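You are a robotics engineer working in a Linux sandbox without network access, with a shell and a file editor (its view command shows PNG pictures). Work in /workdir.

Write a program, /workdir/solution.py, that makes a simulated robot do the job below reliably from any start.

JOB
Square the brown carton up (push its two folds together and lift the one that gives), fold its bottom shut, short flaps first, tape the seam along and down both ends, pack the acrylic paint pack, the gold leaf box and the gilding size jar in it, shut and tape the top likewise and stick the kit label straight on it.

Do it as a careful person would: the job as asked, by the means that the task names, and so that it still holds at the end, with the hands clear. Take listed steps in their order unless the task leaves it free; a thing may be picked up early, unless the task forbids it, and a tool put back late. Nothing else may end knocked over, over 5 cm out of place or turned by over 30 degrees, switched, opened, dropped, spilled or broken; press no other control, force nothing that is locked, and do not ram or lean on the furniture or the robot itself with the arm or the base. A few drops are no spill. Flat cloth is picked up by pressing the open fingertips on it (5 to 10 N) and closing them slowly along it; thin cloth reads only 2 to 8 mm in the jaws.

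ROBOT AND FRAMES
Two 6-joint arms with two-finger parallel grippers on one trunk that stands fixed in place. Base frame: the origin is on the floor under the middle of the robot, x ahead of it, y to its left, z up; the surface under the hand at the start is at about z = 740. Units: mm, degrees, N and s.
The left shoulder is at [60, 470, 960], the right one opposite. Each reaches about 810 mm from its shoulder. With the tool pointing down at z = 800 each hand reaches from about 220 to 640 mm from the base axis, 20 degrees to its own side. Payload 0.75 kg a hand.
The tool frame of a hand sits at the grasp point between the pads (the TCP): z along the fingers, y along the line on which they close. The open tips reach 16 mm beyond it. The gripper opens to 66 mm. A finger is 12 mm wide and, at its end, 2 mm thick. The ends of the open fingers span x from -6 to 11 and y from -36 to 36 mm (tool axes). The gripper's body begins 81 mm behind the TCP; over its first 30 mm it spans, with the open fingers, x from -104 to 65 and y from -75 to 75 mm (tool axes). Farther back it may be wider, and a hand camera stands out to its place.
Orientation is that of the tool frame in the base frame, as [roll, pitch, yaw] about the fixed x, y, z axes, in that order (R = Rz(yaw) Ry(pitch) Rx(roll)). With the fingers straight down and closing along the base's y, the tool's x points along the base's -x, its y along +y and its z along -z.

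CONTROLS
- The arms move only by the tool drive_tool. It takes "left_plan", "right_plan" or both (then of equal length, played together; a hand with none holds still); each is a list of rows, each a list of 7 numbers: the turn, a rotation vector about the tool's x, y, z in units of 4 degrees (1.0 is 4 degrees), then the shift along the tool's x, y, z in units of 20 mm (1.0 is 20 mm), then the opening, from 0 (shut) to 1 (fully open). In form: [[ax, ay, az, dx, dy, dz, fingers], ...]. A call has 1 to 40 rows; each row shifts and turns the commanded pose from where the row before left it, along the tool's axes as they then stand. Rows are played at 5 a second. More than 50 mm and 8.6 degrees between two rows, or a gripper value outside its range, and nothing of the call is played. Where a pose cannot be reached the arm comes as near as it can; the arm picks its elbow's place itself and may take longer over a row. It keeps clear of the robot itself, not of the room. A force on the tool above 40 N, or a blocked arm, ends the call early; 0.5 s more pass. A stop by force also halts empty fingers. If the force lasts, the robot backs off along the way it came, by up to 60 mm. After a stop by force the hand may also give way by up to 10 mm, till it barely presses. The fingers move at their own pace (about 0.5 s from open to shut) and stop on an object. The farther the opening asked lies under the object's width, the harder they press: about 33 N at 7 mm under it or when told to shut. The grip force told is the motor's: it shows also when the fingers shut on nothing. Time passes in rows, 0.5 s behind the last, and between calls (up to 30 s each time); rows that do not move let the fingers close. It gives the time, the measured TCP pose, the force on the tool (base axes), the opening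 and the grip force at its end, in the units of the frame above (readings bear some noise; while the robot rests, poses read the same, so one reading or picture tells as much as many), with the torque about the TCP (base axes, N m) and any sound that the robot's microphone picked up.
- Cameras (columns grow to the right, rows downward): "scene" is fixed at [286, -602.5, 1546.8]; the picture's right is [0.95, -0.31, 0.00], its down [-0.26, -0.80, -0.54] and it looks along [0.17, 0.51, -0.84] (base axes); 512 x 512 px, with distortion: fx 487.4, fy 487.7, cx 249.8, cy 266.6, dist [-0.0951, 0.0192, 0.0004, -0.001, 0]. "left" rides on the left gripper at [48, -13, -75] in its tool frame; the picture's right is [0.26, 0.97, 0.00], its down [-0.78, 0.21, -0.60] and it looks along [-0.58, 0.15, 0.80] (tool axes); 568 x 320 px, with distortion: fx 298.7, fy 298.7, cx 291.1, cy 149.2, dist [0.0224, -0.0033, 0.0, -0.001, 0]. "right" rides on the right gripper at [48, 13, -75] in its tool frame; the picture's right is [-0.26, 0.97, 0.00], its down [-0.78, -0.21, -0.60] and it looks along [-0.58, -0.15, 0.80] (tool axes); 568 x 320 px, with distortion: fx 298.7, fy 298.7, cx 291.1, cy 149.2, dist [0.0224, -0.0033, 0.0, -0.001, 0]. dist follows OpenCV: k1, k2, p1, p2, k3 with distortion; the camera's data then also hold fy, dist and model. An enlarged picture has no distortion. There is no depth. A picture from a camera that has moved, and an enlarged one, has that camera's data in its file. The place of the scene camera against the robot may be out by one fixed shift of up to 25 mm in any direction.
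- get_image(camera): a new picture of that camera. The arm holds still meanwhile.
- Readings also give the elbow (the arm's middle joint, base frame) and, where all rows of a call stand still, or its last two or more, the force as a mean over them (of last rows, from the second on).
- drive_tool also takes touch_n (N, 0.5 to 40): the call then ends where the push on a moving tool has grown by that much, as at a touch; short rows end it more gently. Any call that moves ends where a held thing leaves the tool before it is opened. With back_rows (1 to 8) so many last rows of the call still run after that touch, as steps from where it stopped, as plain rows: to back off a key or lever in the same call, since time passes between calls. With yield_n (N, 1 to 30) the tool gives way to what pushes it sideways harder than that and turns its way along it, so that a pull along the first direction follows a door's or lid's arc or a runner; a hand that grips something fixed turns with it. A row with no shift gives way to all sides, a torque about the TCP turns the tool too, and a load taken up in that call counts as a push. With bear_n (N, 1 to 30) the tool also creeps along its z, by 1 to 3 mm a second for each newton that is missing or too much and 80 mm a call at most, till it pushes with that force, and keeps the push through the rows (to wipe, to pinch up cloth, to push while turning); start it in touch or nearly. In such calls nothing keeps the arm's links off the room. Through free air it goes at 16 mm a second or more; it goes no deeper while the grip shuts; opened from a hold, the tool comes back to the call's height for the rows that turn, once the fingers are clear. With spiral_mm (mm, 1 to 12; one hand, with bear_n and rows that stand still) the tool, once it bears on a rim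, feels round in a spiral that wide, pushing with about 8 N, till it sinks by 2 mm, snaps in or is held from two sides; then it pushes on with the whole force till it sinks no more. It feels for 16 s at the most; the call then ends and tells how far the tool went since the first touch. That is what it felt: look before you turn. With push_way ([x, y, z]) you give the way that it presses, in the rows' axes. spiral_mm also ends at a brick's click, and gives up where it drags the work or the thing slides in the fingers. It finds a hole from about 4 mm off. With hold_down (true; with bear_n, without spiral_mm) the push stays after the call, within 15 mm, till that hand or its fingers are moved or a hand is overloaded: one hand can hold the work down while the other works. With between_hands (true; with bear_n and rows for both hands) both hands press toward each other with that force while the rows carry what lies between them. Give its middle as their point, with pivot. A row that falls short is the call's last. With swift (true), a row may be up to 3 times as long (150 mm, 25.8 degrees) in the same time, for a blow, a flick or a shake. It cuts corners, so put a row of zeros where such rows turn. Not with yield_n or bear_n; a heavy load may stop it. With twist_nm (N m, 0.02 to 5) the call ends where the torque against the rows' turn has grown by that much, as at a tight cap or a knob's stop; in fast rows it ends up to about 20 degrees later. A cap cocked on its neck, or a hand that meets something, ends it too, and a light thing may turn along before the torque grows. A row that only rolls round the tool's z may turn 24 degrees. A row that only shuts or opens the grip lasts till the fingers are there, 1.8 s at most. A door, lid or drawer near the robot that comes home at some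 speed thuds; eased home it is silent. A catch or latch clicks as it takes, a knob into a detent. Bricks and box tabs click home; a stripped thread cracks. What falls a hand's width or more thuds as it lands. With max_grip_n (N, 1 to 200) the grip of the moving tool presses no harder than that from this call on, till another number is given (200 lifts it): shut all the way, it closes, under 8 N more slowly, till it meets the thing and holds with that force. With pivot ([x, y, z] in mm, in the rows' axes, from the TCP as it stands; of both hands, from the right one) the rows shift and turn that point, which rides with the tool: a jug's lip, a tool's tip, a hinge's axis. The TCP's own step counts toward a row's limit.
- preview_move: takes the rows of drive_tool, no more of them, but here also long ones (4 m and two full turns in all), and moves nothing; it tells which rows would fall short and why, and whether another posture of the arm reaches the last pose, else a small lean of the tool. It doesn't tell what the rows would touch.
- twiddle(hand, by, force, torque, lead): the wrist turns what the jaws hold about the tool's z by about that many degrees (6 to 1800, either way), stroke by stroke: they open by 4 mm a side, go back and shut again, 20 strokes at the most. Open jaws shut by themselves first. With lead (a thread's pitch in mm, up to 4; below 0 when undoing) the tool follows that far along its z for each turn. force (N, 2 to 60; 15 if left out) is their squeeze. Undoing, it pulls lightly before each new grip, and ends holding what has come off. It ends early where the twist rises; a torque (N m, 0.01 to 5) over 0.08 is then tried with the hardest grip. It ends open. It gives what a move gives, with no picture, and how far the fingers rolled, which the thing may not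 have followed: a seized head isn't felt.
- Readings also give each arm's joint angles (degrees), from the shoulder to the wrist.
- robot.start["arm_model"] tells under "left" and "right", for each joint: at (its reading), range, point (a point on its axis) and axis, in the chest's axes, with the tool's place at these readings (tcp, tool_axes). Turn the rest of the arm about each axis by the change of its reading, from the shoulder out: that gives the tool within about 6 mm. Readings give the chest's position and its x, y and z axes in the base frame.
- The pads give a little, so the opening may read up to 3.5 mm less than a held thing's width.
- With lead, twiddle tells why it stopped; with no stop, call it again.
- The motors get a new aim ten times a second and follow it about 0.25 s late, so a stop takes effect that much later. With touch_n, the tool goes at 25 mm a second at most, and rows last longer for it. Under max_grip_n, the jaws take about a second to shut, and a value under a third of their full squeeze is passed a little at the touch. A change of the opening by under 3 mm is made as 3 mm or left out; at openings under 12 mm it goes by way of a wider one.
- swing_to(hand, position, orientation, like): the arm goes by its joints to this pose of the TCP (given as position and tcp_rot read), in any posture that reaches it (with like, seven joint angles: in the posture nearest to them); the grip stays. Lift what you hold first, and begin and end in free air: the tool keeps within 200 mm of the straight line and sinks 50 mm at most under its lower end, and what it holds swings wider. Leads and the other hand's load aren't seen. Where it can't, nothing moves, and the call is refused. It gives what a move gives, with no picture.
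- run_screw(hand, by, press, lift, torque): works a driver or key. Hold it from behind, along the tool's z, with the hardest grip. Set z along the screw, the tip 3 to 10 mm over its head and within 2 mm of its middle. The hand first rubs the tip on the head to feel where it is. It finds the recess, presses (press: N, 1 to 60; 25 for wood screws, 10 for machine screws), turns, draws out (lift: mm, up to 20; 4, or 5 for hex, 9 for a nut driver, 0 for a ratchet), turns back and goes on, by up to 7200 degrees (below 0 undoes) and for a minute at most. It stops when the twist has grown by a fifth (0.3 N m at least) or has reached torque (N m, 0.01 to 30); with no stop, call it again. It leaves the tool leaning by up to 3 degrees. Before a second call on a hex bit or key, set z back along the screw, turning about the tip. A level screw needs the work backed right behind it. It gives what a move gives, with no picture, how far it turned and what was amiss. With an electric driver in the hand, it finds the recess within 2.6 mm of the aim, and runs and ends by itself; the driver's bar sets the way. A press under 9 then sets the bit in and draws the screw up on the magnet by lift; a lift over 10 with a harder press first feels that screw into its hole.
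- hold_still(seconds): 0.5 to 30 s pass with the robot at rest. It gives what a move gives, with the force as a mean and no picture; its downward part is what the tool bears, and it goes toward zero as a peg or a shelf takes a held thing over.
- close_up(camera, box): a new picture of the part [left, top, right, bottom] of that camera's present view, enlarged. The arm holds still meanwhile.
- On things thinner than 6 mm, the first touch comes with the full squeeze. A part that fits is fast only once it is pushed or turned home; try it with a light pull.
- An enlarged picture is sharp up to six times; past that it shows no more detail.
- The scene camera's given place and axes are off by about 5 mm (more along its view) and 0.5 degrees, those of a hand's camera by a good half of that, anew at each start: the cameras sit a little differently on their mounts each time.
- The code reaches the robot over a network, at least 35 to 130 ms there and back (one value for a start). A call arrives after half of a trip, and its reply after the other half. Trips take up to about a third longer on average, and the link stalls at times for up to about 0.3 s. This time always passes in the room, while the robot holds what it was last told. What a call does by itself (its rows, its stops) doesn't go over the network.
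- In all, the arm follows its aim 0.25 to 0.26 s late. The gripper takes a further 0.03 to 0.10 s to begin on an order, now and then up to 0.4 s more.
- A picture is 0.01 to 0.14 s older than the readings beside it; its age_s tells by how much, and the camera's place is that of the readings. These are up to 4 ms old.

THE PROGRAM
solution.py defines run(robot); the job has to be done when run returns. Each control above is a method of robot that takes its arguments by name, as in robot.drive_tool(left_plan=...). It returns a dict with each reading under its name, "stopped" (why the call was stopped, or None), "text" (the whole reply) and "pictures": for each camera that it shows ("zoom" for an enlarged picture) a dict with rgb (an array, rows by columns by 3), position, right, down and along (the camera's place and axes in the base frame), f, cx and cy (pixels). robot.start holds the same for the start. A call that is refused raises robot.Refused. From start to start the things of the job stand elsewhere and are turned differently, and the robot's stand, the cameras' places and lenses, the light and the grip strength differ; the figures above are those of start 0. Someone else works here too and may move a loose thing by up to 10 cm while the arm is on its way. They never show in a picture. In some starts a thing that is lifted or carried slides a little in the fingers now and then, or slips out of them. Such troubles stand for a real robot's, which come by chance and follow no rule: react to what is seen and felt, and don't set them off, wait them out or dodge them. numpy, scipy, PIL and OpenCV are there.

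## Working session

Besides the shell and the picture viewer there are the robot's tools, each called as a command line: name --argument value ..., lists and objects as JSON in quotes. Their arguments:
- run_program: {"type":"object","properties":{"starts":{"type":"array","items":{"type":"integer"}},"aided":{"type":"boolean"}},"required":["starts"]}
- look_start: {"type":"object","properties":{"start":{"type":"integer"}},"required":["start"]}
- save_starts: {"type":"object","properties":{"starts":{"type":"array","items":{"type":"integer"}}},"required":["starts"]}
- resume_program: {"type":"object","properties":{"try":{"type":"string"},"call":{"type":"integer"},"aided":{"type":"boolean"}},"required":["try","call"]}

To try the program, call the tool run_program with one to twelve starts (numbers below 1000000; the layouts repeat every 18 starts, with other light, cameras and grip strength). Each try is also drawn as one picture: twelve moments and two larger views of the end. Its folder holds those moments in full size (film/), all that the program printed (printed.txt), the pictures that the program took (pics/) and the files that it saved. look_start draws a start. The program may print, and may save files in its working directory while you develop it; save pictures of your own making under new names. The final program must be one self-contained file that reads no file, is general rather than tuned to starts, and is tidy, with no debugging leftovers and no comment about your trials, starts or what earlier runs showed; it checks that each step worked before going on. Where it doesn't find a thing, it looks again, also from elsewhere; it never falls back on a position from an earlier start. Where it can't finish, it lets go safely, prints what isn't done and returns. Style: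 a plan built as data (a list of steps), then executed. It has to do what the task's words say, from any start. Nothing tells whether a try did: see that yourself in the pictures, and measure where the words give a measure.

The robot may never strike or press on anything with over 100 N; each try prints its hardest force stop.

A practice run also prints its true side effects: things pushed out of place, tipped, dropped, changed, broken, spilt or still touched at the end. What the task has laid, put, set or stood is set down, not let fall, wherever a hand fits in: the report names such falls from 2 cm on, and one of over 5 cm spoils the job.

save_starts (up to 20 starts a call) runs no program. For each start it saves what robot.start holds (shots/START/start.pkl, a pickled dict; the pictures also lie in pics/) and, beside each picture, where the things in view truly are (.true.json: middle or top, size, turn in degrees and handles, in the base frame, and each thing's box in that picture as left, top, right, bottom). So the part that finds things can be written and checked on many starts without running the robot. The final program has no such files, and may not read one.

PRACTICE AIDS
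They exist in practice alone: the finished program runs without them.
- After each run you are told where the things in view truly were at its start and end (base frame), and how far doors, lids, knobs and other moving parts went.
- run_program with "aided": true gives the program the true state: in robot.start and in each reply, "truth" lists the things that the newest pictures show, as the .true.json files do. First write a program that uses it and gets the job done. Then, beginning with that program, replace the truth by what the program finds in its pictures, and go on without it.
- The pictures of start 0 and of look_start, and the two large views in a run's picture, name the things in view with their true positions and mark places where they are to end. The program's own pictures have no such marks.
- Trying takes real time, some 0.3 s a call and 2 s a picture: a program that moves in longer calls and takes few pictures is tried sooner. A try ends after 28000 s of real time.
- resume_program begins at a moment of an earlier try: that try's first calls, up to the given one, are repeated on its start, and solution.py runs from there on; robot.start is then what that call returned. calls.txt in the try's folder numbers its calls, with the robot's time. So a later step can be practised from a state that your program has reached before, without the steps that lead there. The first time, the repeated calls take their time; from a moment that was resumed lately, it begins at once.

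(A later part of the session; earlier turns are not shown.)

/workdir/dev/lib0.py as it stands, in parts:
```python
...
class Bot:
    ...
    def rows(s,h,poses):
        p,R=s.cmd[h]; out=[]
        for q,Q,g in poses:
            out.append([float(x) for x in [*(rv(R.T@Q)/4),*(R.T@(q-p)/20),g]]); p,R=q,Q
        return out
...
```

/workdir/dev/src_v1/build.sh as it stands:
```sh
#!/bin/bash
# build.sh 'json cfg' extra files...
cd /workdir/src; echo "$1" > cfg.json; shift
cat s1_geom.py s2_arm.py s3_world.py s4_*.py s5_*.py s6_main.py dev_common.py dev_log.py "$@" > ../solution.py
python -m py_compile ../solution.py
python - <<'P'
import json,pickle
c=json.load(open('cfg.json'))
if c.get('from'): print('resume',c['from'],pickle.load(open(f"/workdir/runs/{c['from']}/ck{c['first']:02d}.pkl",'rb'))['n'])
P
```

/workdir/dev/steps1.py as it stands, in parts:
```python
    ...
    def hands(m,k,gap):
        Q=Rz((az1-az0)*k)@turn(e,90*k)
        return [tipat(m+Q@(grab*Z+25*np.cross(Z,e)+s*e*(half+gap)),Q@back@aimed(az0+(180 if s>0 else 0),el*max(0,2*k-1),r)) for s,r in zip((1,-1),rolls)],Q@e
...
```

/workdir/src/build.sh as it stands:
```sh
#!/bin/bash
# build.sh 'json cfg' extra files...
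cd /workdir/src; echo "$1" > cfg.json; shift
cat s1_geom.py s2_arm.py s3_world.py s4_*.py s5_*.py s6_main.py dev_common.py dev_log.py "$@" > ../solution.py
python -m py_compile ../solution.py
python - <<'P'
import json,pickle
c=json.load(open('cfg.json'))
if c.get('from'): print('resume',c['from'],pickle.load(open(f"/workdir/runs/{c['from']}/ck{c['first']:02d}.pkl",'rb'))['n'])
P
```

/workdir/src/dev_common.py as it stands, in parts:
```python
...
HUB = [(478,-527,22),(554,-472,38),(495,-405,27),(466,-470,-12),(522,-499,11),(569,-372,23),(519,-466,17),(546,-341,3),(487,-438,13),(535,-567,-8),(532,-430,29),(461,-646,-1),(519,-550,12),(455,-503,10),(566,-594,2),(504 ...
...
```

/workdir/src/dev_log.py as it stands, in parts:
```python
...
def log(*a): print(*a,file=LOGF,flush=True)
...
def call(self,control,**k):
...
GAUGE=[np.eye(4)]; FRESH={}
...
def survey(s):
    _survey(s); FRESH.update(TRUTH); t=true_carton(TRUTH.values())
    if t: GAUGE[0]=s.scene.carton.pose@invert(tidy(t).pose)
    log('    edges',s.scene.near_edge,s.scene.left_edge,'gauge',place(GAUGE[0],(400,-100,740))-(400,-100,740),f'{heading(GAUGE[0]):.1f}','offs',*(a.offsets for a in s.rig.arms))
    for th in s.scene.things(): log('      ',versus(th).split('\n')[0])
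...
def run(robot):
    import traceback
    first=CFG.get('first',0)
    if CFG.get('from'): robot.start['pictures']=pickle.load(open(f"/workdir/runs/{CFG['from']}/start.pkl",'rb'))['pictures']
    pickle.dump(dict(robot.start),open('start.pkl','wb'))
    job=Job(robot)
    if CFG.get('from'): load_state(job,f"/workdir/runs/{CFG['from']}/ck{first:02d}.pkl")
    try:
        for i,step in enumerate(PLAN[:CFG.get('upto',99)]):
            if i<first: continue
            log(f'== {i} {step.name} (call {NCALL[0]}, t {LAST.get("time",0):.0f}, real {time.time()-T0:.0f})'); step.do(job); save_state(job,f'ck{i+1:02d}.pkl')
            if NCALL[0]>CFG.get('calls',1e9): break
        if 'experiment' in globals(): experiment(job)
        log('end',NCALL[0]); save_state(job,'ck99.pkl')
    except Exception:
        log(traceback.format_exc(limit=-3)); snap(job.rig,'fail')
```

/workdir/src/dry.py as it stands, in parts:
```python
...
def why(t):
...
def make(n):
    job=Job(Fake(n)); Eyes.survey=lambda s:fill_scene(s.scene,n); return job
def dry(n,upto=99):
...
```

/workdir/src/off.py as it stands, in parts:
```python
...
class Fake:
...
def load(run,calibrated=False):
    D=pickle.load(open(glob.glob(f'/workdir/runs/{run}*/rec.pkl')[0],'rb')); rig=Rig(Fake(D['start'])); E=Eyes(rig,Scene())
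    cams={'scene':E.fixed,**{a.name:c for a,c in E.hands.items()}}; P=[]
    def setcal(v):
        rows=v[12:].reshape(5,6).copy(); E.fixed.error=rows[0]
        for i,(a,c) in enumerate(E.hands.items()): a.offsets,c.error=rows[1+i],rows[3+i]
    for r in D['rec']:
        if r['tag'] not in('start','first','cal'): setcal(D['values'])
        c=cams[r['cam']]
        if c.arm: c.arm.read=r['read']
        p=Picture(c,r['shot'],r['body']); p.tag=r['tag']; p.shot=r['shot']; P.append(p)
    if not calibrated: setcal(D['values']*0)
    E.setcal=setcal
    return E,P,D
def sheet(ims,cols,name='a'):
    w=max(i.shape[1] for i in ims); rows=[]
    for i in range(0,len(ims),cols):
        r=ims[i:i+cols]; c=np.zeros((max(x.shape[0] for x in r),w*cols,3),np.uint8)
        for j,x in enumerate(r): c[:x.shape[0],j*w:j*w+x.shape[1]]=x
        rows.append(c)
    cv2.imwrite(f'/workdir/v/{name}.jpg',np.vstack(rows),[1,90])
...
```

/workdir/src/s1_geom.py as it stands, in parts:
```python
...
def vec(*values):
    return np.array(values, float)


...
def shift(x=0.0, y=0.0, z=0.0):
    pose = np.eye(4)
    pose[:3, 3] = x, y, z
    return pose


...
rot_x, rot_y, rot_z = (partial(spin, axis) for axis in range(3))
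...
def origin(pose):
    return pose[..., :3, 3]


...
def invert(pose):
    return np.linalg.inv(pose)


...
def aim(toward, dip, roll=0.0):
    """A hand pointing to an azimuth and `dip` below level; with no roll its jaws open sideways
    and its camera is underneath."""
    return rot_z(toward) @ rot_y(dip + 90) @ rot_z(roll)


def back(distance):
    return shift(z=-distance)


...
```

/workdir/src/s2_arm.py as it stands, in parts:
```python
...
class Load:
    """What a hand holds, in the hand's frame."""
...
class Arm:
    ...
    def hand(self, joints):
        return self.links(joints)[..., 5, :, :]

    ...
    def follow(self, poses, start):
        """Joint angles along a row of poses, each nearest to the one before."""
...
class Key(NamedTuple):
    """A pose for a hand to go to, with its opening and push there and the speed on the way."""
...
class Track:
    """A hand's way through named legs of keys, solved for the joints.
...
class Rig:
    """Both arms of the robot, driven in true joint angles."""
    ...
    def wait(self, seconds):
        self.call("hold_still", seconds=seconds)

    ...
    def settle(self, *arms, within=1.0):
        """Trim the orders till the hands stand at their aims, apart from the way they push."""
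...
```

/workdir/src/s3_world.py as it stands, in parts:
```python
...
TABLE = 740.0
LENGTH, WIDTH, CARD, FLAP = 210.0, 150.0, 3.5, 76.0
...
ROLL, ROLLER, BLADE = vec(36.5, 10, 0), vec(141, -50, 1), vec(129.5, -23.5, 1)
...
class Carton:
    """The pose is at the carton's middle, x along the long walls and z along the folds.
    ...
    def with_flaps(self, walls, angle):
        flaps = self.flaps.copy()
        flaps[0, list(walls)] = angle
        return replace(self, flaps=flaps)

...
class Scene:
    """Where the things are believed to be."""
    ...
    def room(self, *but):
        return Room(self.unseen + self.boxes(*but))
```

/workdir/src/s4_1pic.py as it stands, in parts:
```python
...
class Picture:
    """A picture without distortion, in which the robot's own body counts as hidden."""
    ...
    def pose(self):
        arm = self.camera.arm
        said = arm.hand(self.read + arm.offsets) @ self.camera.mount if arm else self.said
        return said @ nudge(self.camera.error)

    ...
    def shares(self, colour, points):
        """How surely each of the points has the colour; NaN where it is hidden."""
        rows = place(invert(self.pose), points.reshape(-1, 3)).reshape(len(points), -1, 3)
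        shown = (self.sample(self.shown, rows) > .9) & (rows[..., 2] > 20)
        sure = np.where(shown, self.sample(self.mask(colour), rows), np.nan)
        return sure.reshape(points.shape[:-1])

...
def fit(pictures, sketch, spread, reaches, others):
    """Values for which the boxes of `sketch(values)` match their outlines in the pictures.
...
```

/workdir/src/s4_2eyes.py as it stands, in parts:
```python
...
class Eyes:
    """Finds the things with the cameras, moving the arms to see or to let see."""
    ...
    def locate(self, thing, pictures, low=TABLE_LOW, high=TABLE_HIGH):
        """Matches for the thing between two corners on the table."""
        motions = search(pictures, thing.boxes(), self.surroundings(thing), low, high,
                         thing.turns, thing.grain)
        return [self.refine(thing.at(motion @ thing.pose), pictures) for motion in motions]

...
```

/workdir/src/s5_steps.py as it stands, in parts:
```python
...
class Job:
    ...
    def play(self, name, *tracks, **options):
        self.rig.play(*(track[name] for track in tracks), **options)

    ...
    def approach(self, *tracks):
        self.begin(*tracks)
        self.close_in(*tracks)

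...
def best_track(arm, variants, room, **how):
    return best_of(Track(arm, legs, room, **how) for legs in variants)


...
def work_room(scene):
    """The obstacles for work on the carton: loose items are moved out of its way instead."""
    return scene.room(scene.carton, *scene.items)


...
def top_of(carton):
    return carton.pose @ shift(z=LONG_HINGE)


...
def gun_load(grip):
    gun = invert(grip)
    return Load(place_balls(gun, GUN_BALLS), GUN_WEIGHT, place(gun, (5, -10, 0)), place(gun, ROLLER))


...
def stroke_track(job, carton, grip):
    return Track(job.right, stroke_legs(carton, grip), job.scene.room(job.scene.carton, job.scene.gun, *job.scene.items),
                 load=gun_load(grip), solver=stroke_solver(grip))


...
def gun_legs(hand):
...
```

View /workdir/v/a.jpg

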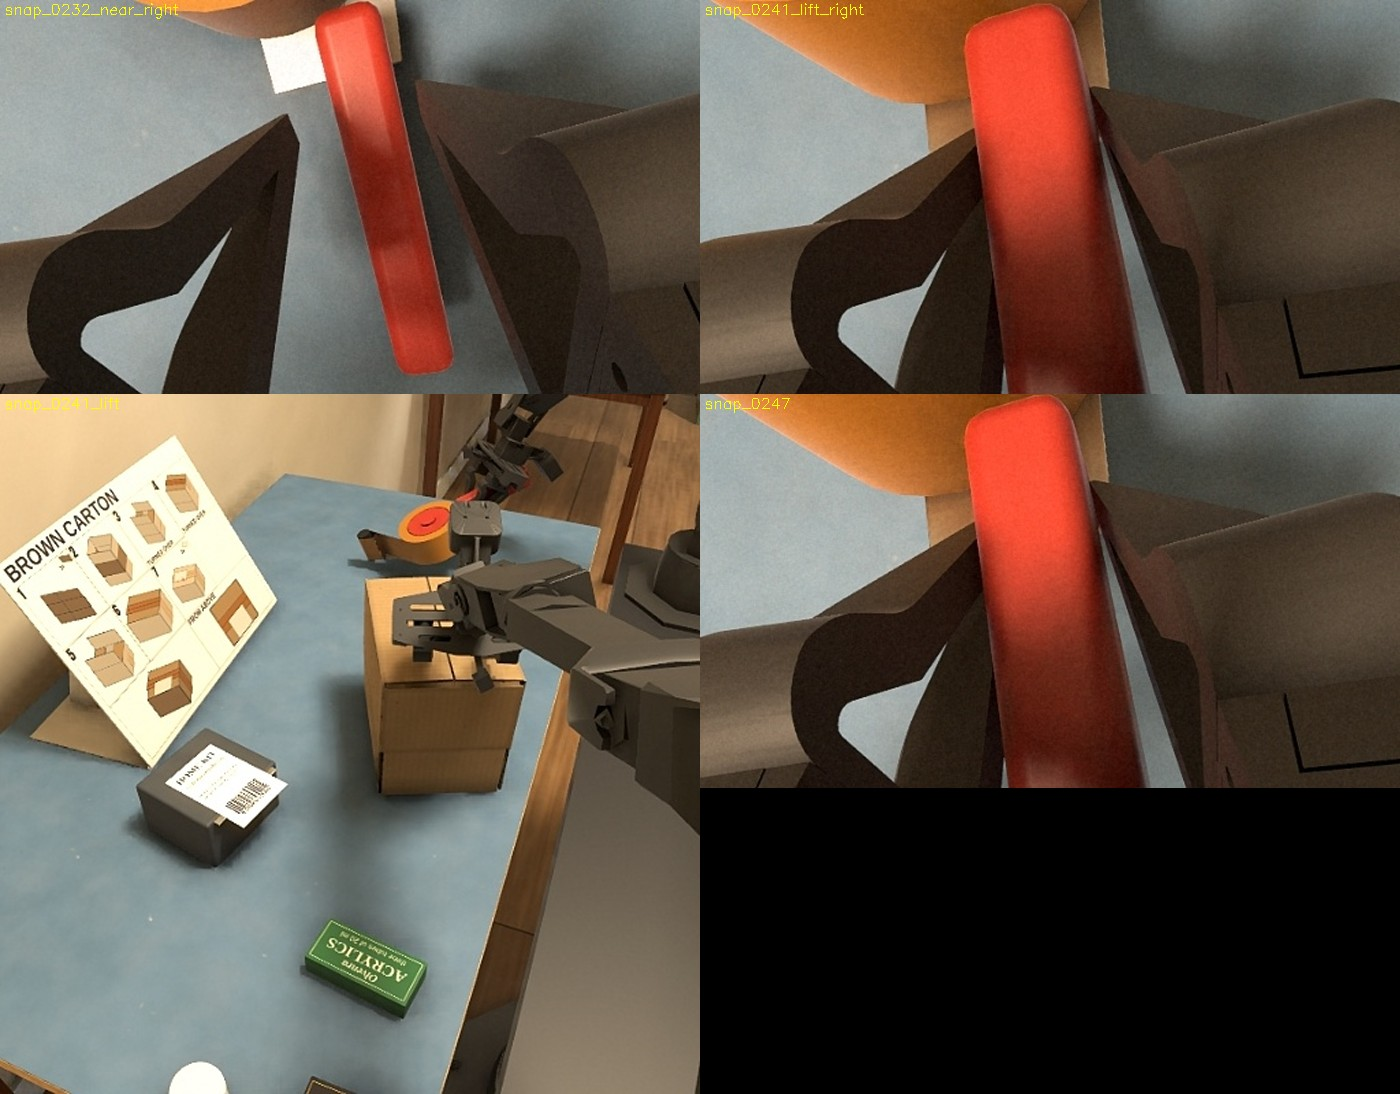

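```bash
cd /workdir/src; cat > /tmp/x1.py <<'P'

def experiment(job):
    rig,right,gun=job.rig,job.right,job.scene.gun
    def truth():
        r=rig.call('get_image',camera='right'); cv2.imwrite(f'snap_{NCALL[0]:04d}.jpg',r['pictures']['right']['rgb'][...,::-1]); return [t for t in r['truth'] if t['name']=='red tape gun'][0]
    def legs(x,dip,z):
        L=gun_legs(gun.pose@shift(x,-18,z)@aim(0,dip,180)); A=gun_legs(gun.pose@shift(-27,-18,z)@aim(0,dip,180))
        L['near']=A['near']; L['in']=A['in']+[A['in'][0]._replace(grip=.39,rows=3),L['in'][0]._replace(grip=.39,pace=3)]; L['shut']=[L['shut'][0]._replace(rows=1),L['shut'][1]]
        return L
    for x,dip,z in ((-19,55,-21.5),(-14,55,-21.5),(-9,55,-21.5),(-14,66,-21.5),(-14,76,-21.5),(-12,55,-17)):
        grip=shift(x,-18,z)@aim(0,dip,180); fetch=Track(right,legs(x,dip,z),job.scene.room(gun))
        if fetch.spare<=0: log(x,dip,z,'spare',fetch.spare); continue
        job.approach(fetch); t=truth(); gun.pose=GAUGE[0]@shift(*t['centre'][:2],769)@rot_z(t['yaw'])
        fetch=Track(right,legs(x,dip,z),job.scene.room(gun)); job.approach(fetch)
        job.play('in',fetch); rig.settle(right,within=.8); job.play('shut',fetch,max_grip_n=200); F=LAST['right_grip_force']; right.load=gun_load(grip)
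        t0=truth(); g0=GAUGE[0]@shift(*t0['centre'][:2],769)@rot_z(t0['yaw']); log('   moved',origin(invert(gun.pose)@g0),t0['yaw']-t['yaw'],'tip in gun',origin(invert(g0)@right.pose))
        job.play('lift',fetch); t1=truth(); rig.wait(10); t2=truth()
        log(x,dip,z,'grip',F,right.width,'tilt',t1['tilt'],t2['tilt'],'z',t2['centre'][2]-769-(origin(right.pose)[2]-769-z),LAST['right_wrist_torque'])
        job.play('above',fetch); job.play('down',fetch); right.load=Load(); job.play('open',fetch); job.play('leave',fetch)
P
./build.sh '{"from":"060_start36","first":6,"upto":6,"mute":["near","leave","in","shut","open","above","up","lift","down"]}' /tmp/x1.py
```

```text
resume 060_start36 227
```

resume_program --try "060_start36" --call 227 --aided true

```text
start 36: the program ran to its end; ended at 774 s after 142 calls; force stops 0; side effects: kit carton back bottom is still touched; kit carton front bottom is still touched; picture: runs/064_start36/film.png
truly, at the start (base frame, mm): brown carton middle [408.0, -153.0, 742.0], turned -72.0 degrees; acrylic paint pack middle [326.0, 235.0, 754.0], turned -7.0 degrees; brown carton inside top [366.0, -167.0, 818.0], turned -72.0 degrees; gold leaf box middle [314.0, 109.0, 756.0], turned 82.0 degrees; gilding size jar middle [406.0, 82.0, 760.0], turned -163.0 degrees; kit label middle [539.0, 113.0, 815.0], turned -102.0 degrees; brown carton left bottom flap middle [318.0, -151.0, 748.0], turned to 0.0 degrees (shut 90.0, open 0.0); brown carton front bottom flap middle [324.0, -181.0, 742.0], turned to 0.0 degrees (shut 90.0, open 0.0); brown carton left wall middle [399.0, -125.0, 748.0], turned to 2.0 degrees (shut 90.0, open 0.0); brown carton left top flap middle [480.0, -98.0, 748.0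], turned to 0.0 degrees (shut 90.0, open 0.0); brown carton front top flap middle [493.0, -126.0, 742.0], turned to 0.0 degrees (shut 90.0, open 0.0); brown carton back bottom flap middle [370.0, -323.0, 751.0], turned to 0.0 degrees (shut 90.0, open 0.0); brown carton back wall middle [455.0, -296.0, 751.0], turned to 178.0 degrees (shut 90.0, open 0.0); brown carton back top flap middle [539.0, -268.0, 751.0], turned to 0.0 degrees (shut 90.0, open 0.0); label feeder middle [564.0, 108.0, 777.0], turned -102.0 degrees
truly, at the end (base frame, mm): brown carton middle [300.0, -153.0, 868.0], turned -65.0 degrees; acrylic paint pack middle [326.0, 235.0, 754.0], turned -7.0 degrees; brown carton inside top [369.0, -119.0, 913.0], turned -65.0 degrees; gold leaf box middle [287.0, 386.0, 756.0], turned 180.0 degrees; gilding size jar middle [413.0, 411.0, 761.0], turned -163.0 degrees; kit label middle [539.0, 113.0, 815.0], turned -102.0 degrees; brown carton left bottom flap middle [340.0, -59.0, 914.0], turned to 89.7 degrees (shut 90.0, open 0.0); brown carton front bottom flap middle [335.0, -136.0, 919.0], turned to 89.0 degrees (shut 90.0, open 0.0); brown carton left wall middle [325.0, -25.0, 866.0], turned to 88.5 degrees (shut 90.0, open 0.0); brown carton back bottom flap middle [406.0, -106.0, 919.0], turned to 90.0 degrees (shut 90.0, open 0.0); brown carton back wall middle [441.0, -90.0, 868.0], turned to 91.5 degrees (shut 90.0, open 0.0); brown carton right bottom flap middle [400.0, -183.0, 916.0], turned to 89.7 degrees (shut 90.0, open 0.0); red tape gun middle [510.0, -514.0, 769.0], turned 34.0 degrees; brown carton left top flap middle [326.0, -26.0, 781.0], turned to -0.0 degrees (shut 90.0, open 0.0); brown carton front top flap middle [300.0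, -154.0, 779.0], turned to -0.9 degrees (shut 90.0, open 0.0); brown carton back top flap middle [440.0, -92.0, 779.0], turned to 2.5 degrees (shut 90.0, open 0.0)
truly, parts that move: brown carton left bottom flap turns from 90 (shut) to 0 (open) degrees: 0 at the start, 0 to 89.7 on the way, 89.7 at the end; brown carton front bottom flap turns from 90 (shut) to 0 (open) degrees: 0 at the start, 0 to 89 on the way, 89 at the end; brown carton left wall turns from 90 (shut) to 0 (open) degrees: 2 at the start, 2 to 88.7 on the way, 88.5 at the end; brown carton left top flap turns from 90 (shut) to 0 (open) degrees: 0 at the start, 0 to 0 on the way, -0 at the end; brown carton front top flap turns from 90 (shut) to 0 (open) degrees: 0 at the start, -0.9 to 0 on the way, -0.9 at the end; brown carton back bottom flap turns from 90 (shut) to 0 (open) degrees: 0 at the start, 0 to 90 on the way, 90 at the end; brown carton back wall turns from 90 (shut) to 0 (open) degrees: 178 at the start, 91.3 to 178 on the way, 91.5 at the end; brown carton back top flap turns from 90 (shut) to 0 (open) degrees: 0 at the start, 0 to 2.5 on the way, 2.5 at the end
```

```bash
cd /workdir; cat runs/064*/log.txt | cut -c1-200; ls runs/064*/
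```

```text
   moved [5.6 1.  0. ] 0.0 tip in gun [-23.6 -17.3 -22.4]
-19 55 -21.5 grip 23.4 21.8 tilt 14 14 z -6.330005776371763 [-0.24, 0.1, -0.02]
   moved [ 9.4 -0.5  0. ] 0.0 tip in gun [-23.7 -18.  -18.9]
-14 55 -21.5 grip 23.1 21.8 tilt 16 16 z -10.510010616148065 [-0.27, 0.08, -0.03]
   moved [13.6  0.2  0. ] 1.0 tip in gun [-22.  -17.4 -22. ]
-9 55 -21.5 grip 23.1 21.8 tilt 14 14 z -6.227524993328188 [-0.19, 0.12, 0.01]
   moved [10.6  1.1  0. ] 1.0 tip in gun [-24.6 -17.7 -23.3]
-14 66 -21.5 grip 22.9 21.8 tilt 25 25 z -10.84137540817244 [-0.22, 0.09, 0.01]
   moved [10.8 -0.2  0. ] -1.0 tip in gun [-24.  -17.3 -21.3]
-14 76 -21.5 grip 23.4 21.8 tilt 31 33 z -16.25185401353133 [-0.17, -0.03, 0.04]
   moved [12.5  2.4  0. ] 0.0 tip in gun [-26.3 -17.8 -20.2]
-12 55 -17 grip 23.2 21.8 tilt 16 15 z -4.829157002448596 [-0.17, 0.16, 0.06]
end 369
calls.txt
ck99.pkl
film
film.png
log.txt
pics
printed.txt
snap_0231.jpg
snap_0241.jpg
snap_0243.jpg
snap_0245.jpg
snap_0256.jpg
snap_0267.jpg
snap_0269.jpg
snap_0271.jpg
snap_0279.jpg
snap_0289.jpg
snap_0291.jpg
snap_0293.jpg
snap_0301.jpg
snap_0311.jpg
snap_0313.jpg
snap_0315.jpg
snap_0326.jpg
snap_0336.jpg
snap_0338.jpg
snap_0340.jpg
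snap_0348.jpg
snap_0361.jpg
snap_0363.jpg
snap_0365.jpg
solution.py
start.pkl
```

```bash
cd /workdir/src; export OMP_NUM_THREADS=1 OPENBLAS_NUM_THREADS=1; cat > /tmp/r3.py <<'P'
import sys; sys.argv=sys.argv[:1]
exec(open('/workdir/src/dry.py').read())
def gun_grip(dip): return shift(-25,-18,-21.5)@aim(0,dip,180)
def legs(gun,grip,sense,top=58):
    edge=vec(0,-62.5,-29) if sense>0 else vec(0,62,-25)
    def key(g,out=0,up=0,lean=0,**how): return Key(shift(z=up)@gun@shift(*edge)@rot_x(sense*lean)@shift(*-edge)@grip@back(out),g,**how)
    return {"near":[key(.55,100),key(.55,60)],"in":[key(.55,pace=10)],"shut":[key(0),key(0,rows=3)],
      "lift":[key(0,up=1,lean=a) for a in range(5,top+1,5)]+[key(0,up=40,lean=top+10),key(0,up=100,lean=top+20)]}
for n in range(18):
    job=make(n); job.eyes.survey(); S=job.scene; S.carton=c=Carton(shift(365,-140,866.5)@rot_z(122)).with_flaps(range(4),90); row=[]
    for dip in (50,58,66):
        grip=gun_grip(dip); st=stroke_track(job,c,grip)
        for sense in (1,-1):
            t=Track(job.right,legs(S.gun.pose,grip,sense),S.room(S.gun)); s=f'{t.spare:3.0f} {why(t)[2:20] if t.spare<8 else "":18s}'
            if t.spare>0 and st.spare>0:
                line=np.linspace(t.rows[-1,:6],st.rows[0,:6],30); ax=(job.right.hand(line)@invert(grip))[:,2,2]; s=s[:17]+f'{ax[np.abs(ax).argmax()]:5.2f}'
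            row.append(s)
    print(f'{n:2d}',*row)
print(st.rows[0,:6],t.rows[-1,:6])
P
python /tmp/r3.py
```

```text
 0  11               0.99 -57 q4=229@lift         12               0.92 -72 q4=244@lift          8               0.76 -84 q4=256@lift       
 1   3 q2=64@lift    0.97 -30 q4=202@lift         -5 q2=72@lift         -47 q4=219@lift        -inf reach              -63 q4=235@lift       
 2  11               0.98 -77 q4=249@lift         12               0.92 -89 q4=261@lift         12               0.76  -4 q4=85@lift        
 3 -97 q4=-269@lift       -18 box[ 300 -181  866 -105 q4=-277@lift       -38 box[ 332 -161  917 -113 q4=-285@lift       -39 box[ 332 -161  917
 4  11               0.98 -81 q4=253@lift         12               0.91 -92 q4=264@lift         12               0.76 -87 q6=259@lift       
 5  11               0.23 -82 q4=254@lift         12               0.90 -92 q4=264@lift         12               0.73 -77 q6=249@lift       
 6  11               0.98 -79 q4=251@lift         12               0.91 -90 q4=262@lift         12               0.76 -89 q6=261@lift       
 7 -86 q4=-258@lift       -50 box[ 332 -161  917 -96 q4=-268@lift       -49 box[ 332 -161  917 -83 q6=-255@lift       -46 box[ 398 -119  917
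 8  11               0.98 -93 q4=265@lift         12               0.92 -102 q4=274@lift         12               0.78  -0 box[ 300 -181  866
 9  11               0.97 -95 q4=267@lift          6 q4=-69@lift   0.23 -103 q4=275@lift         12               0.76 -78 q6=250@lift       
10  11               0.98 -64 q4=236@lift         12               0.91 -77 q4=249@lift         11               0.73 -91 q6=263@lift       
11   6 box[-32   0 7 0.98 -70 q4=242@lift         12               0.92 -83 q4=255@lift         12               0.76  12               0.34
12  11               0.98 -69 q4=241@lift         12               0.91 -81 q4=253@lift         12               0.74 -91 q6=263@lift       
13  -6 box[-32   0 768]ba -89 q4=261@lift         12               0.93 -99 q4=271@lift         12               0.79 -107 q4=279@lift       
14  11               0.97 -76 q4=248@lift         12               0.89 -47 q4=24@lift          11               0.72 -79 q6=251@lift       
15  11               0.98 -65 q4=237@lift         12               0.91 -79 q4=251@lift         12               0.75 -18 q4=70@lift        
16  11               0.97 -91 q4=263@lift         12               0.91 -100 q4=272@lift         12               0.76 -83 q6=255@lift       
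17  -5 q4=177@in          -105 q4=277@lift        -111 q4=-283@lift       -33 q6=205@near        -49 q4=120@in          -49 q4=120@in         
[ 10.3 -11.1 123.6  82.2  22.1 -86. ] [ 36.7  27.4 114.2 110.3 -91.9  58.5]
```

```bash
cd /workdir/src; export OMP_NUM_THREADS=1 OPENBLAS_NUM_THREADS=1; cat > /tmp/r3.py <<'P'
import sys; sys.argv=sys.argv[:1]
exec(open('/workdir/src/dry.py').read())
def gun_grip(dip): return shift(-25,-18,-21.5)@aim(0,dip,180)
def legs(gun,grip,goal,top=55):
    edge=vec(0,-62.5,-29)
    def key(g,out=0,up=0,lean=0,**how): return Key(shift(z=up)@gun@shift(*edge)@rot_x(lean)@shift(*-edge)@grip@back(out),g,**how)
    last=key(0,up=130,lean=top+15)
    return {"near":[key(.55,60),key(.55,50)],"in":[key(.55,pace=10)],"shut":[key(0),key(0,rows=3)],
      "lift":[key(0,up=1,lean=a) for a in range(5,top+1,5)]+[key(0,up=40,lean=top+10),last],"over":[Key(goal,0)]}
for n in range(18):
    job=make(n); job.eyes.survey(); S=job.scene; S.carton=c=Carton(shift(365,-140,866.5)@rot_z(122)).with_flaps(range(4),90); row=[]
    for dip in (50,58,66,74):
        grip=gun_grip(dip); st=stroke_track(job,c,grip); q=st.rows[0,:6]
        t=Track(job.right,legs(S.gun.pose,grip,job.right.hand(q)),S.room(S.gun),solver=lambda arm,poses:[arm.follow(poses[::-1],q)[::-1]]); s=f'{st.spare:3.0f} {t.spare:3.0f} {why(t)[2:18] if t.spare<8 else "":16s}'
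        if t.rows is not None:
            ax=(job.right.hand(t.rows[t.spans['over'][0],:6])@invert(grip))[:,2,2]; s+=f'{ax[np.abs(ax).argmax()]:5.2f} {t.rows[0,3:6].round().astype(int)}'
        row.append(f'{s:46s}')
    print(f'{n:2d}',*row)
print(st.rows[::8,:6])
P
python /tmp/r3.py
```

```text
 0  12 -159 q6=-331@in       0.34 [  85   35 -319]  12 -139 q6=-311@in       0.34 [  67   29 -295]  12 -108 q6=-280@in       0.34 [  42   28 -267]  12 -15 q5=-117@lift     0.34 [-158  -32  -64]
 1  12 -135 q6=-307@in       0.34 [  68   39 -302]  12 -116 q6=-288@shut     0.34 [  51   37 -283]  12 -95 q6=-267@in       0.34 [  34   38 -263]  12 -inf reach                                
 2  12 -167 q6=-339@in       0.34 [ 108   28 -326]  12 -144 q6=-316@in       0.34 [  79   20 -293]  12 -98 q6=-270@in       0.34 [  41   21 -251]  12  -5 q5=-107@lift     0.34 [-163  -29  -45]
 3  12 -198 q6=-370@near     0.34 [ 208   27 -370]  12 -224 q6=-396@near     0.34 [ 231   11 -396]  12 -319 q6=-491@near     0.34 [ 323   10 -491]  12 -26 q4=-198@in       0.34 [-189  -21   20]
 4  12 -166 q6=-338@in       0.34 [ 116   24 -327]  12 -140 q6=-312@in       0.34 [  80   16 -287]  12 -84 q6=-256@lift     0.34 [  35   19 -239]  12  -2 q5=-104@lift     0.34 [-166  -29  -36]
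 5  12 -157 q6=-329@in       0.34 [ 115   19 -318]  12 -113 q6=-285@in       0.34 [  64   14 -265]  12 -73 q6=-245@lift     0.34 [  25   22 -224]  12  -2 q5=-104@lift     0.34 [-170  -33  -28]
 6  12 -165 q6=-337@in       0.34 [ 112   25 -325]  12 -139 q6=-311@in       0.34 [  78   18 -288]  12 -88 q6=-260@in       0.34 [  37   20 -244]  12  -4 q5=-106@lift     0.34 [-165  -29  -40]
 7  12 -211 q6=-383@near     0.34 [ 217   18 -383]  12 -274 q6=-446@near     0.34 [ 278    8 -446]  12 -83 q6=-255@lift     0.34 [ -19   16 -149]  12 -17 q4=-189@in       0.34 [-187  -29   17]
 8  12 -179 q6=-351@in       0.34 [ 137   25 -341]  12 -164 q6=-336@in       0.34 [ 104   12 -304]  12 -103 q6=-275@in       0.34 [  37   14 -235]  12   3 q5=-99@lift      0.34 [-168  -24  -28]
 9  12 -178 q6=-350@in       0.34 [ 152   18 -343]  12 -157 q6=-329@in       0.34 [  93    6 -283]  12 -79 q6=-251@lift     0.34 [  17   15 -206]  12  -2 q4=-174@near     0.34 [-174  -28  -14]
10  12 -152 q6=-324@in       0.34 [  92   29 -313]  12 -125 q6=-297@in       0.34 [  66   24 -284]  12 -89 q6=-261@in       0.34 [  37   26 -252]  12 -13 q5=-115@lift     0.34 [-163  -34  -51]
11  12 -162 q6=-334@in       0.34 [  98   30 -322]  12 -140 q6=-312@in       0.34 [  73   23 -292]  12 -100 q6=-272@in       0.34 [  41   24 -257]  12  -9 q5=-111@lift     0.34 [-161  -30  -52]
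12  12 -157 q6=-329@in       0.34 [  98   28 -317]  12 -130 q6=-302@in       0.34 [  70   22 -285]  12 -90 q6=-262@in       0.34 [  37   24 -250]  12 -10 q5=-112@lift     0.34 [-163  -32  -48]
13  12 -179 q6=-351@in       0.34 [ 119   29 -337]  12 -163 q6=-335@in       0.34 [  94   18 -306]  12 -122 q6=-294@in       0.34 [  48   17 -256]  12  -1 q5=-103@lift     0.34 [-162  -24  -43]
14  12 -149 q6=-321@in       0.34 [ 104   21 -311]  12 -109 q6=-281@in       0.34 [  62   18 -267]  12 -73 q6=-245@lift     0.34 [  27   24 -231]  12  -6 q5=-108@lift     0.34 [-168  -35  -34]
15  12 -157 q6=-329@in       0.34 [  94   30 -318]  12 -133 q6=-305@in       0.34 [  69   24 -289]  12 -96 q6=-268@shut     0.34 [  39   25 -256]  12 -11 q5=-113@lift     0.34 [-161  -32  -53]
16  12 -175 q6=-347@in       0.34 [ 138   21 -338]  12 -154 q6=-326@in       0.34 [  94   10 -291]  12 -82 q6=-254@lift     0.34 [  28   15 -223]  12   1 q4=-171@near     0.34 [-171  -27  -24]
17  12 -187 q6=-359@in       0.34 [ 176   24 -358]  12 -186 q6=-358@in       0.34 [ 170    6 -351]  12 -130 q6=-302@shut     0.34 [   5    9 -186]  12  -7 q4=-179@near     0.34 [-179  -23   -3]
[[  11.4  -11.2  129.3  -62.7  -23.4   58.1]
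 [  19.3   -9.4  134.5  -37.4  -23.    36.8]
 [  22.2  -13.3  132.   -39.   -15.9   37.2]
 [  27.6  -17.1  128.2  -31.2   -6.1   27. ]
 [  32.3  -17.2  127.9   12.3   -4.8  -14.1]
 [  43.4  -16.3  127.3   66.5  -12.2  -63.9]
 [  56.9  -12.4  123.3   83.   -25.3  -79.1]
 [  64.8   -8.1  119.6   86.5  -33.9  -84.3]
 [  70.6   -3.7  115.9   88.1  -41.2  -90. ]
 [  75.6    1.3  111.4   89.6  -47.6  -95.8]
 [  79.8    6.5  106.1   90.9  -53.3 -101.9]
 [  83.4   12.   100.1   91.9  -58.4 -108.4]
 [  86.5   17.8   93.4   92.8  -63.  -115.4]
 [  90.5   29.3   83.7   91.5  -69.6 -124.5]
 [  90.5   32.7   85.9   89.4  -69.7 -118.8]
 [  88.8   27.6   91.7   89.4  -65.9 -109.8]
 [  86.    20.2   98.5   89.2  -60.2  -99.3]
 [  84.4   16.7  101.8   88.9  -56.4  -91.1]
 [  86.6   16.7   91.3   96.4  -58.8 -103.3]]
```

```bash
cd /workdir/src; export OMP_NUM_THREADS=1 OPENBLAS_NUM_THREADS=1; cat > /tmp/r3.py <<'P'
import sys; sys.argv=sys.argv[:1]
exec(open('/workdir/src/dry.py').read())
def gun_grip(dip): return shift(-25,-18,-21.5)@aim(0,dip,180)
def legs(c,grip,goal,wall,slant=-85):
    top=top_of(c)
    def key(off,up=0,**how):
        at=shift(-LENGTH/2-CARD-30-off,0,up-20)@rot_z(90) if wall else shift(-80,WIDTH/2+CARD+30+off,up-20)
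        return Key(top@at@rot_y(-slant)@rot_x(-90)@shift(*-ROLLER)@grip,0,**how)
    return {"near":[key(70,40),key(65)],"touch":[key(0,pace=6)],"off":[key(30,20)]+([] if wall else [Key(shift(*(top[:3,0]*-80))@key(30,20).pose,0)])+[Key(goal,0)]}
job=make(7); job.eyes.survey(); S=job.scene
for z in (866.5,792.2):
 for x,y,az in ((365,-130,124),(365,-160,116),(365,-160,124),(385,-160,128),(365,-100,128),(385,-190,116)):
    S.carton=c=Carton(shift(x,y,z)@rot_z(az)).with_flaps(range(4),90); row=[]
    for dip in (52,58):
        grip=gun_grip(dip); st=stroke_track(job,c,grip)
        if st.spare<0: row.append(f'{"no stroke":92s}'); continue
        q=st.rows[0,:6]
        for wall in (1,0):
            t=Track(job.right,legs(c,grip,job.right.hand(q),wall),work_room(S),load=gun_load(grip),solver=lambda arm,poses:[arm.follow(poses[::-1],q)[::-1]]); s=f'{st.spare:3.0f} {t.spare:3.0f} {why(t)[2:18] if t.spare<8 else "":16s}'
            if t.rows is not None: s+=f'{t.rows[0,1:6].round().astype(int)}'
            row.append(f'{s:46s}')
    print(int(z),x,y,az,*row)
P
python /tmp/r3.py
```

```text
866 365 -130 124  12 -inf reach                                  12  12                 [-47 132  19  45 -18]   12 -inf reach                                  12  12                 [-50 137  23  38 -22] 
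866 365 -160 116  12   4 q5=119@near     [ 35  44  53 119 -92]   12  12                 [-55 135  -1  48   7]   12   4 q5=119@near     [ 35  47  58 119 -93]   12  12                 [-59 140  -5  41  12] 
866 365 -160 124  12 -inf reach                                  12  12                 [-49 133  31  52 -34]   12 -inf reach                                  12  12                 [-52 138  39  48 -41] 
866 385 -160 128  12 -inf reach                                  12  12                 [-40 129  40  54 -49]   12 -inf reach                                  12  12                 [-42 134  49  51 -57] 
866 365 -100 128  12 -inf reach                                  12  12                 [-41 130  20  42 -20]   12 -inf reach                                  12  12                 [-44 135  26  35 -25] 
866 385 -190 116  12  -3 q5=126@near     [ 43  29  56 126 -88]   12  12                 [-53 135  22  50 -22]   12  -1 q5=124@near     [ 43  33  61 124 -89]   12  12                 [-56 139  28  45 -27] 
792 365 -130 124  12   5 q5=118@near     [ 47  36  51 118 -97]   12  12                 [-46 146  26  31 -26]   12   5 q5=118@near     [ 48  38  56 118 -97]   12  12                 [-49 151  35  25 -36] 
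792 365 -160 116  12  12                 [  33   61   48  109 -105]  12  12                 [-56 150  -1  34   8]   12  12                 [  35   62   53  110 -106]  12   4 q6=-20@off      [-59 154  -7  27  14] 
792 365 -160 124  12   4 q5=119@near     [  45   39   49  119 -101]  12  12                 [-48 147  39  40 -46]   12   3 q5=120@near     [  47   40   55  120 -100]  12  12                 [-51 152  50  37 -57] 
792 385 -160 128  12 -inf reach                                  12  12                 [-38 143  50  43 -63]   12 -inf reach                                  12  12                 [-39 147  62  42 -75] 
792 365 -100 128  12 -inf reach                                  12  12                 [-40 143  30  29 -31]   12 -inf reach                                  12  12                 [-42 148  42  22 -44] 
792 385 -190 116  12   9                 [  38   52   48  114 -104]  12  12                 [-53 149  29  38 -31]   12   8 q5=115@near     [  40   52   53  115 -104]  12  12                 [-56 153  37  33 -39] 
```

```bash
cd /workdir/src; export OMP_NUM_THREADS=1 OPENBLAS_NUM_THREADS=1; cat > /tmp/r1.py <<'P'
import sys; sys.argv=sys.argv[:1]
exec(open('/workdir/src/dry.py').read())
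def gun_grip(dip): return shift(-25,-18,-21.5)@aim(0,dip,180)
def legs(hand,out):
    def key(grip,out=0,up=0,**how): return Key(shift(z=up)@hand@back(out),grip,**how)
    return {"near":[key(.55,up=75),key(.55,up=50)] if out else [key(.55,85),key(.55,60)],"in":[key(.55,pace=10)],"lift":[key(0,up=90)]}
for n in range(18):
    job=make(n); job.eyes.survey(); S=job.scene; row=[]
    for dip in (46,50,55,60,66,74):
      for o in (0,1):
        t=best_track(job.right,(legs(S.gun.pose@gun_grip(dip)@rot_z(tw),o) for tw in (0,)),S.room(S.gun)); row.append(f'{t.spare:3.0f} {why(t)[2:9] if t.spare<8 else "":7s}')
    print(f'{n:2d}',HUB[n][2],*row)
P
python /tmp/r1.py
```

```text
 0 22   9           9          12          12          12          12          12          12          12          12          12          12        
 1 38   9           9          12          12          12          12          12          12          12          12          12          12        
 2 27   9           9          12          12          12          12          12          12          12          12          12          12        
 3 -12 -15 box[-32   9          -5 box[-32  10           4 q6=-80@   4 q6=-80@  -0 q6=73@l  -0 q6=73@l  -5 q6=-86@  -5 q6=-86@   9           9        
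 4 11   9           9          12          12          12          12          12          12          12          12          12          12        
 5 23   9           9          12          12          12          12          12          12          12          12          12          12        
 6 17   9           9          12          12          12          12          12          12          12          12          12          12        
 7 3   9           9          12          12          11          11           9           9          12          12           7 q6=-165   7 q6=-165
 8 13   9           9          12          12          12          12          12          12          12          12          12          12        
 9 -8   9           9          12          12           3 q6=-84@   3 q6=-84@   3 q6=113@   3 q6=113@  10          10           4 q6=168@   4 q6=168@
10 29   9           9          12          12          12          12          12          12          12          12          12          12        
11 -1   2 box[-32   9           6 box[-32  12          12          12          12          12          12          12          12          12        
12 12   9           9          12          12          12          12          12          12          12          12          12          12        
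13 10 -17 box[-32   9          -6 box[-32  12          11          12          12          12          12          12          12          12        
14 2   9           9          12          12          12          12          12          12          12          12          12          12        
15 13   9           9          12          12          12          12          12          12          12          12          12          12        
16 7   9           9          12          12          12          12          12          12          12          12          12          12        
17 -5  -6 q4=178@  -6 q4=178@  -5 q4=177@  -5 q4=177@ -64 q6=-236 -64 q6=-236 -57 q4=229@ -57 q4=229@ -49 q4=120@ -66 q6=238@  -6 q6=178@  -6 q6=178@
```

```bash
cd /workdir/src; cp -r /workdir/src /workdir/dev/src_v2; cat /tmp/a5.py; for s in 13 40 41; do head -14 ../runs/060_start$s/log.txt | cut -c1-200; done; ls ../runs/060_start13 | head -80 | tr '\n' ' '
```

```text
exec(open('/workdir/src/off.py').read())
ims=[]
for run in sys.argv[1:]:
    E,P,D=load(run,True); S=E.scene; S.carton=Carton(**D['guess']).varied(D['values'][:12])
    T=dict(D['truth']); T.update({t['name']:t for t in D['start']['truth']}); tc=tidy(true_carton(D['truth'].values()))
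    gauge=S.carton.pose@invert(tc.pose); E.measure_table([p for p in P if p.tag=='cal'])
    pics=[p for p in P if p.tag=='survey']; print(run,len(pics),S.near_edge,S.left_edge)
    for th,name,sym in [(S.feeder,'kit label',360),(S.gun,'red tape gun',360),(S.leaflet,None,360)]+[(S.items[i],S.items[i].name,180) for i in (0,2,1)]:
        t0=time.time(); al=E.locate(th.at(shift(0,0,TABLE+th.height)),pics); s=best_sighting(al)
        if s is None: print('   ',th.name,None); continue
        th.pose=s.thing.pose; c=origin(th.boxes()[0].pose if th is S.feeder else th.pose); e=''
        if name in T: e=(c-place(gauge,T[name]['centre']))[:2],round(float(wrap(heading(th.pose)-T[name]['yaw']-90*(th is S.feeder)-heading(gauge),sym)),1)
        print('   ',th.name[-9:],c[:2].round(),e,f'{s.fit.matched}/{s.fit.shown} {s.fit.share:.2f} d{s.fit.doubt:.1f}',[round(x.fit.share,2) for x in al if np.linalg.norm(origin(x.thing.pose)-origin(th.pose))>10],f'{time.time()-t0:.1f}s')
== 0 find the things (call 0, t 0, real 1)
      swing left [51.  12.2 82.8 -0.  86.4 50.7] [51.  12.2 82.8 -0.  86.4 50.7]
      swing right [51.3 13.3 80.9 -0.1 87.2 51.1] [51.3 13.3 80.9 -0.1 87.2 51.1]
    calibrated 2817 2900 21
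    edges 215.0 445.0 gauge [-6.1  3.8  0. ] 0.3 offs [ 0.9  0.1 -0.1 -3.3  2.3  2.1] [ 0.3 -0.4  0.9  0.9 -0.8 -0. ]
       ly [ 404.4 -196.1  746.1] x [   0.5 -100.     0. ] z [-100.    -0.5    0. ] sh 2 fl [0. 0.]
       tape gun [ 419.9 -511.7] 10 err [-0.2  0.3] 0.1
       label feeder [498.9  93.8] 1 err [ 1.  -0.6] 0.4
       leaflet [ 658.  -224.2] 0
       acrylic paint pack [312.4 201.4] -31 err [ 0.1 -1. ] -0.4
       gold leaf box [ 683.7 -392.3] -90 err [ 389.6 -434.6] 40.0
       gilding size jar [415.3 214.6] 0 err [ 0.1 -0.4] 0.0
== 1 lay the flat carton ready (call 65, t 206, real 253)
      67 confirm True [242/256 d0.6 n1 p3] ly [ 403.9 -196.3  746.1] x [   0.8 -100.     0. ] z [-100.    -0.8    0. ] sh 2 fl [0. 0.]
== 0 find the things (call 0, t 0, real 1)
      swing left [52.1 17.8 68.   0.  95.4 51.9] [52.1 17.8 68.   0.  95.4 51.9]
      swing right [40.2  6.3 90.5  0.2 84.5 40. ] [40.2  6.3 90.5  0.2 84.5 40. ]
    calibrated 2628 2718 21
    edges 280.0 455.0 gauge [6.6 4.9 0. ] 0.3 offs [ 0.1  0.3 -0.2 -1.7 -0.7 -4.5] [ 1.  -0.  -0.3 -1.  -2.5  0.1]
       ly [ 476.4 -232.1  746.1] x [ -6.  -99.8   0. ] z [-99.8   6.    0. ] sh 2 fl [0. 0.]
       tape gun [ 482.8 -510.2] 11 err [-0.3  0.4] 0.3
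       label feeder [561.6  95.2] -0 err [ 1.1 -0.6] -0.4
       leaflet [ 721.  -221.4] 0
       acrylic paint pack [453.3 245.7] 80 err [-0.3 -0.5] -0.7
       gold leaf box [ 747.2 -390. ] -90 err [ 411.4 -427.5] -7.0
       gilding size jar [423.8 100.1] 0 err [0.4 0.1] 0.0
== 1 lay the flat carton ready (call 65, t 190, real 231)
      66 confirm True [62/62 d1.0 n1 p2] gilding size jar [423.5  99.4] 0 err [ 0.1 -0.7] 0.0
== 0 find the things (call 0, t 0, real 0)
      swing left [41.  11.  93.3  0.1 76.8 40.9] [41.  11.  93.3  0.1 76.8 40.9]
      swing right [53.9 25.5 61.9  0.  93.9 53.5] [53.9 25.5 61.9  0.  93.9 53.5]
    calibrated 2421 2684 21
    edges 270.0 545.0 gauge [-2.2  2.1  0. ] 0.4 offs [ 0.6  0.3 -0.3 -2.3  1.4 -1.8] [ 1.6 -0.3  0.6 -3.1 -1.6 -4.4]
       ly [ 408.  -115.8  746.1] x [-22.2 -97.5   0. ] z [-97.5  22.2   0. ] sh 2 fl [0. 0.]
       tape gun [ 526.  -390.9] 23 err [-0.9  0.1] -0.1
       label feeder [597.3 158.5] -6 err [ 0.4 -1. ] -0.4
       leaflet [ 719. -118.] 2
       acrylic paint pack [476.  210.8] -12 err [0.5 0.1] 0.4
       gold leaf box [345.6 184.6] 25 err [ 2.9 -1.1] 0.5
       gilding size jar [322.8 302.1] 0 err [ 2.  -0.4] 0.0
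== 1 lay the flat carton ready (call 64, t 200, real 242)
Traceback (most recent call last):
calls.txt ck01.pkl ck02.pkl film film.png log.txt look_0067_confirm.jpg look_0077_find.jpg look_0083_confirm.jpg look_0103_find.jpg p0000.pkl p0004.pkl p0006.pkl p0007.pkl p0010.pkl p0012.pkl p0014.pkl p0017.pkl p0019.pkl p0021.pkl p0023.pkl p0025.pkl p0028.pkl p0030.pkl p0034.pkl p0036.pkl p0038.pkl p0040.pkl p0042.pkl p0045.pkl p0047.pkl p0050.pkl p0052.pkl p0054.pkl p0056.pkl p0058.pkl p0060.pkl p0062.pkl p0064.pkl p0065.pkl p0068.pkl p0069.pkl p0070.pkl p0078.pkl p0079.pkl p0080.pkl p0084.pkl p0085.pkl p0086.pkl p0104.pkl p0105.pkl p0106.pkl p0108.pkl p0111.pkl p0112.pkl p0114.pkl p0116.pkl p0118.pkl p0120.pkl p0121.pkl p0123.pkl p0125.pkl p0127.pkl p0129.pkl p0130.pkl p0132.pkl p0134.pkl p0136.pkl p0138.pkl p0139.pkl pics printed.txt snap_0140_fail.jpg solution.py start.pkl 
```

```bash
cd /workdir/src; export OMP_NUM_THREADS=1 OPENBLAS_NUM_THREADS=1; cat >> off.py <<'P'
def dec(v):
    if isinstance(v,tuple) and v and isinstance(v[0],str) and v[0]=='@': return globals()[v[1]](**{k:dec(x) for k,x in v[2].items() if v[1]=='Box' or k in globals()[v[1]].__dataclass_fields__})
    if isinstance(v,list): return [dec(x) for x in v]
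    return v
def replay(run,ck=1):
    """eyes with the checkpoint's state, and a loader for recorded pictures"""
    d=f'/workdir/runs/{run}'; rig=Rig(Fake(pickle.load(open(d+'/start.pkl','rb')))); E=Eyes(rig,Scene()); S=pickle.load(open(f'{d}/ck{ck:02d}.pkl','rb'))
    for a in rig.arms: a.offsets=S['arms'][a.name]['offsets']
    for k,v in S['scene'].items(): setattr(E.scene,k,dec(v))
    cams={'scene':E.fixed,**{a.name:c for a,c in E.hands.items()}}
    for c,v in zip(cams.values(),S['cams']): c.error,c.mount,c.table_tone=v
    def pics(lo,hi):
        out=[]
        for f in sorted(glob.glob(d+'/p[0-9]*.pkl')):
            n=int(f[-8:-4])
            if lo<=n<=hi:
                r=pickle.load(open(f,'rb')); c=cams[r['cam']]
                if c.arm: c.arm.read=r['read']
                p=Picture(c,r['shot'],r['body']); p.shot=r['shot']; p.n=n; out.append(p)
        return out
    return E,pics,S
P
cat > /tmp/a6.py <<'P'
exec(open('/workdir/src/off.py').read())
ims=[]
for run in sys.argv[1:]:
    E,pics,C=replay(run); S=E.scene; P=pics(8,C['n']); cal=P[:21]; use=cal[::3]+P[21:]
    box=S.items[1]; box.pose=None
    print(run,len(P),[(origin(s.thing.pose)[:2].round().tolist(),s.fit.matched,s.fit.shown,round(s.fit.doubt,1)) for s in E.locate(box.at(shift(z=TABLE)),use)])
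    xs, ys = np.arange(150, 900, 5.0), np.arange(-900, 650, 5.0)
    grid = np.stack(np.meshgrid(xs, ys, [TABLE], indexing="ij"), -1)[:, :, 0]
    sh=np.array([p.shares("table", grid) for p in P]); yes=(sh>.6).sum(0); seen=np.isfinite(sh).sum(0)
    ims.append(cv2.resize(np.dstack([(yes>0)*255,(yes>seen/2)*255,(seen>0)*120]).astype(np.uint8)[::-1,::-1],None,fx=2,fy=2,interpolation=0))
sheet(ims,2)
P
python /tmp/a6.py 060_start13 060_start40 060_start41 060_start36
```

```text
060_start13 26 [([297.0, 42.0], 55, 76, 1.0), ([684.0, -60.0], 49, 56, 1.9), ([682.0, -57.0], 111, 133, 1.2), ([684.0, -392.0], 126, 149, 1.0)]
060_start40 26 [([337.0, 36.0], 103, 144, 1.1), ([337.0, 36.0], 114, 154, 1.1), ([747.0, -390.0], 106, 120, 1.0), ([747.0, -390.0], 106, 120, 1.0)]
060_start41 26 [([346.0, 185.0], 64, 66, 0.7), ([759.0, -286.0], 8, 12, 7.8), ([756.0, -282.0], 15, 16, 2.8), ([773.0, -301.0], 15, 18, 7.4)]
060_start36 26 [([315.0, 108.0], 124, 130, 0.8), ([315.0, 108.0], 137, 143, 0.8), ([393.0, -651.0], 17, 76, 2.2), ([392.0, -663.0], 9, 68, 6.8)]
```

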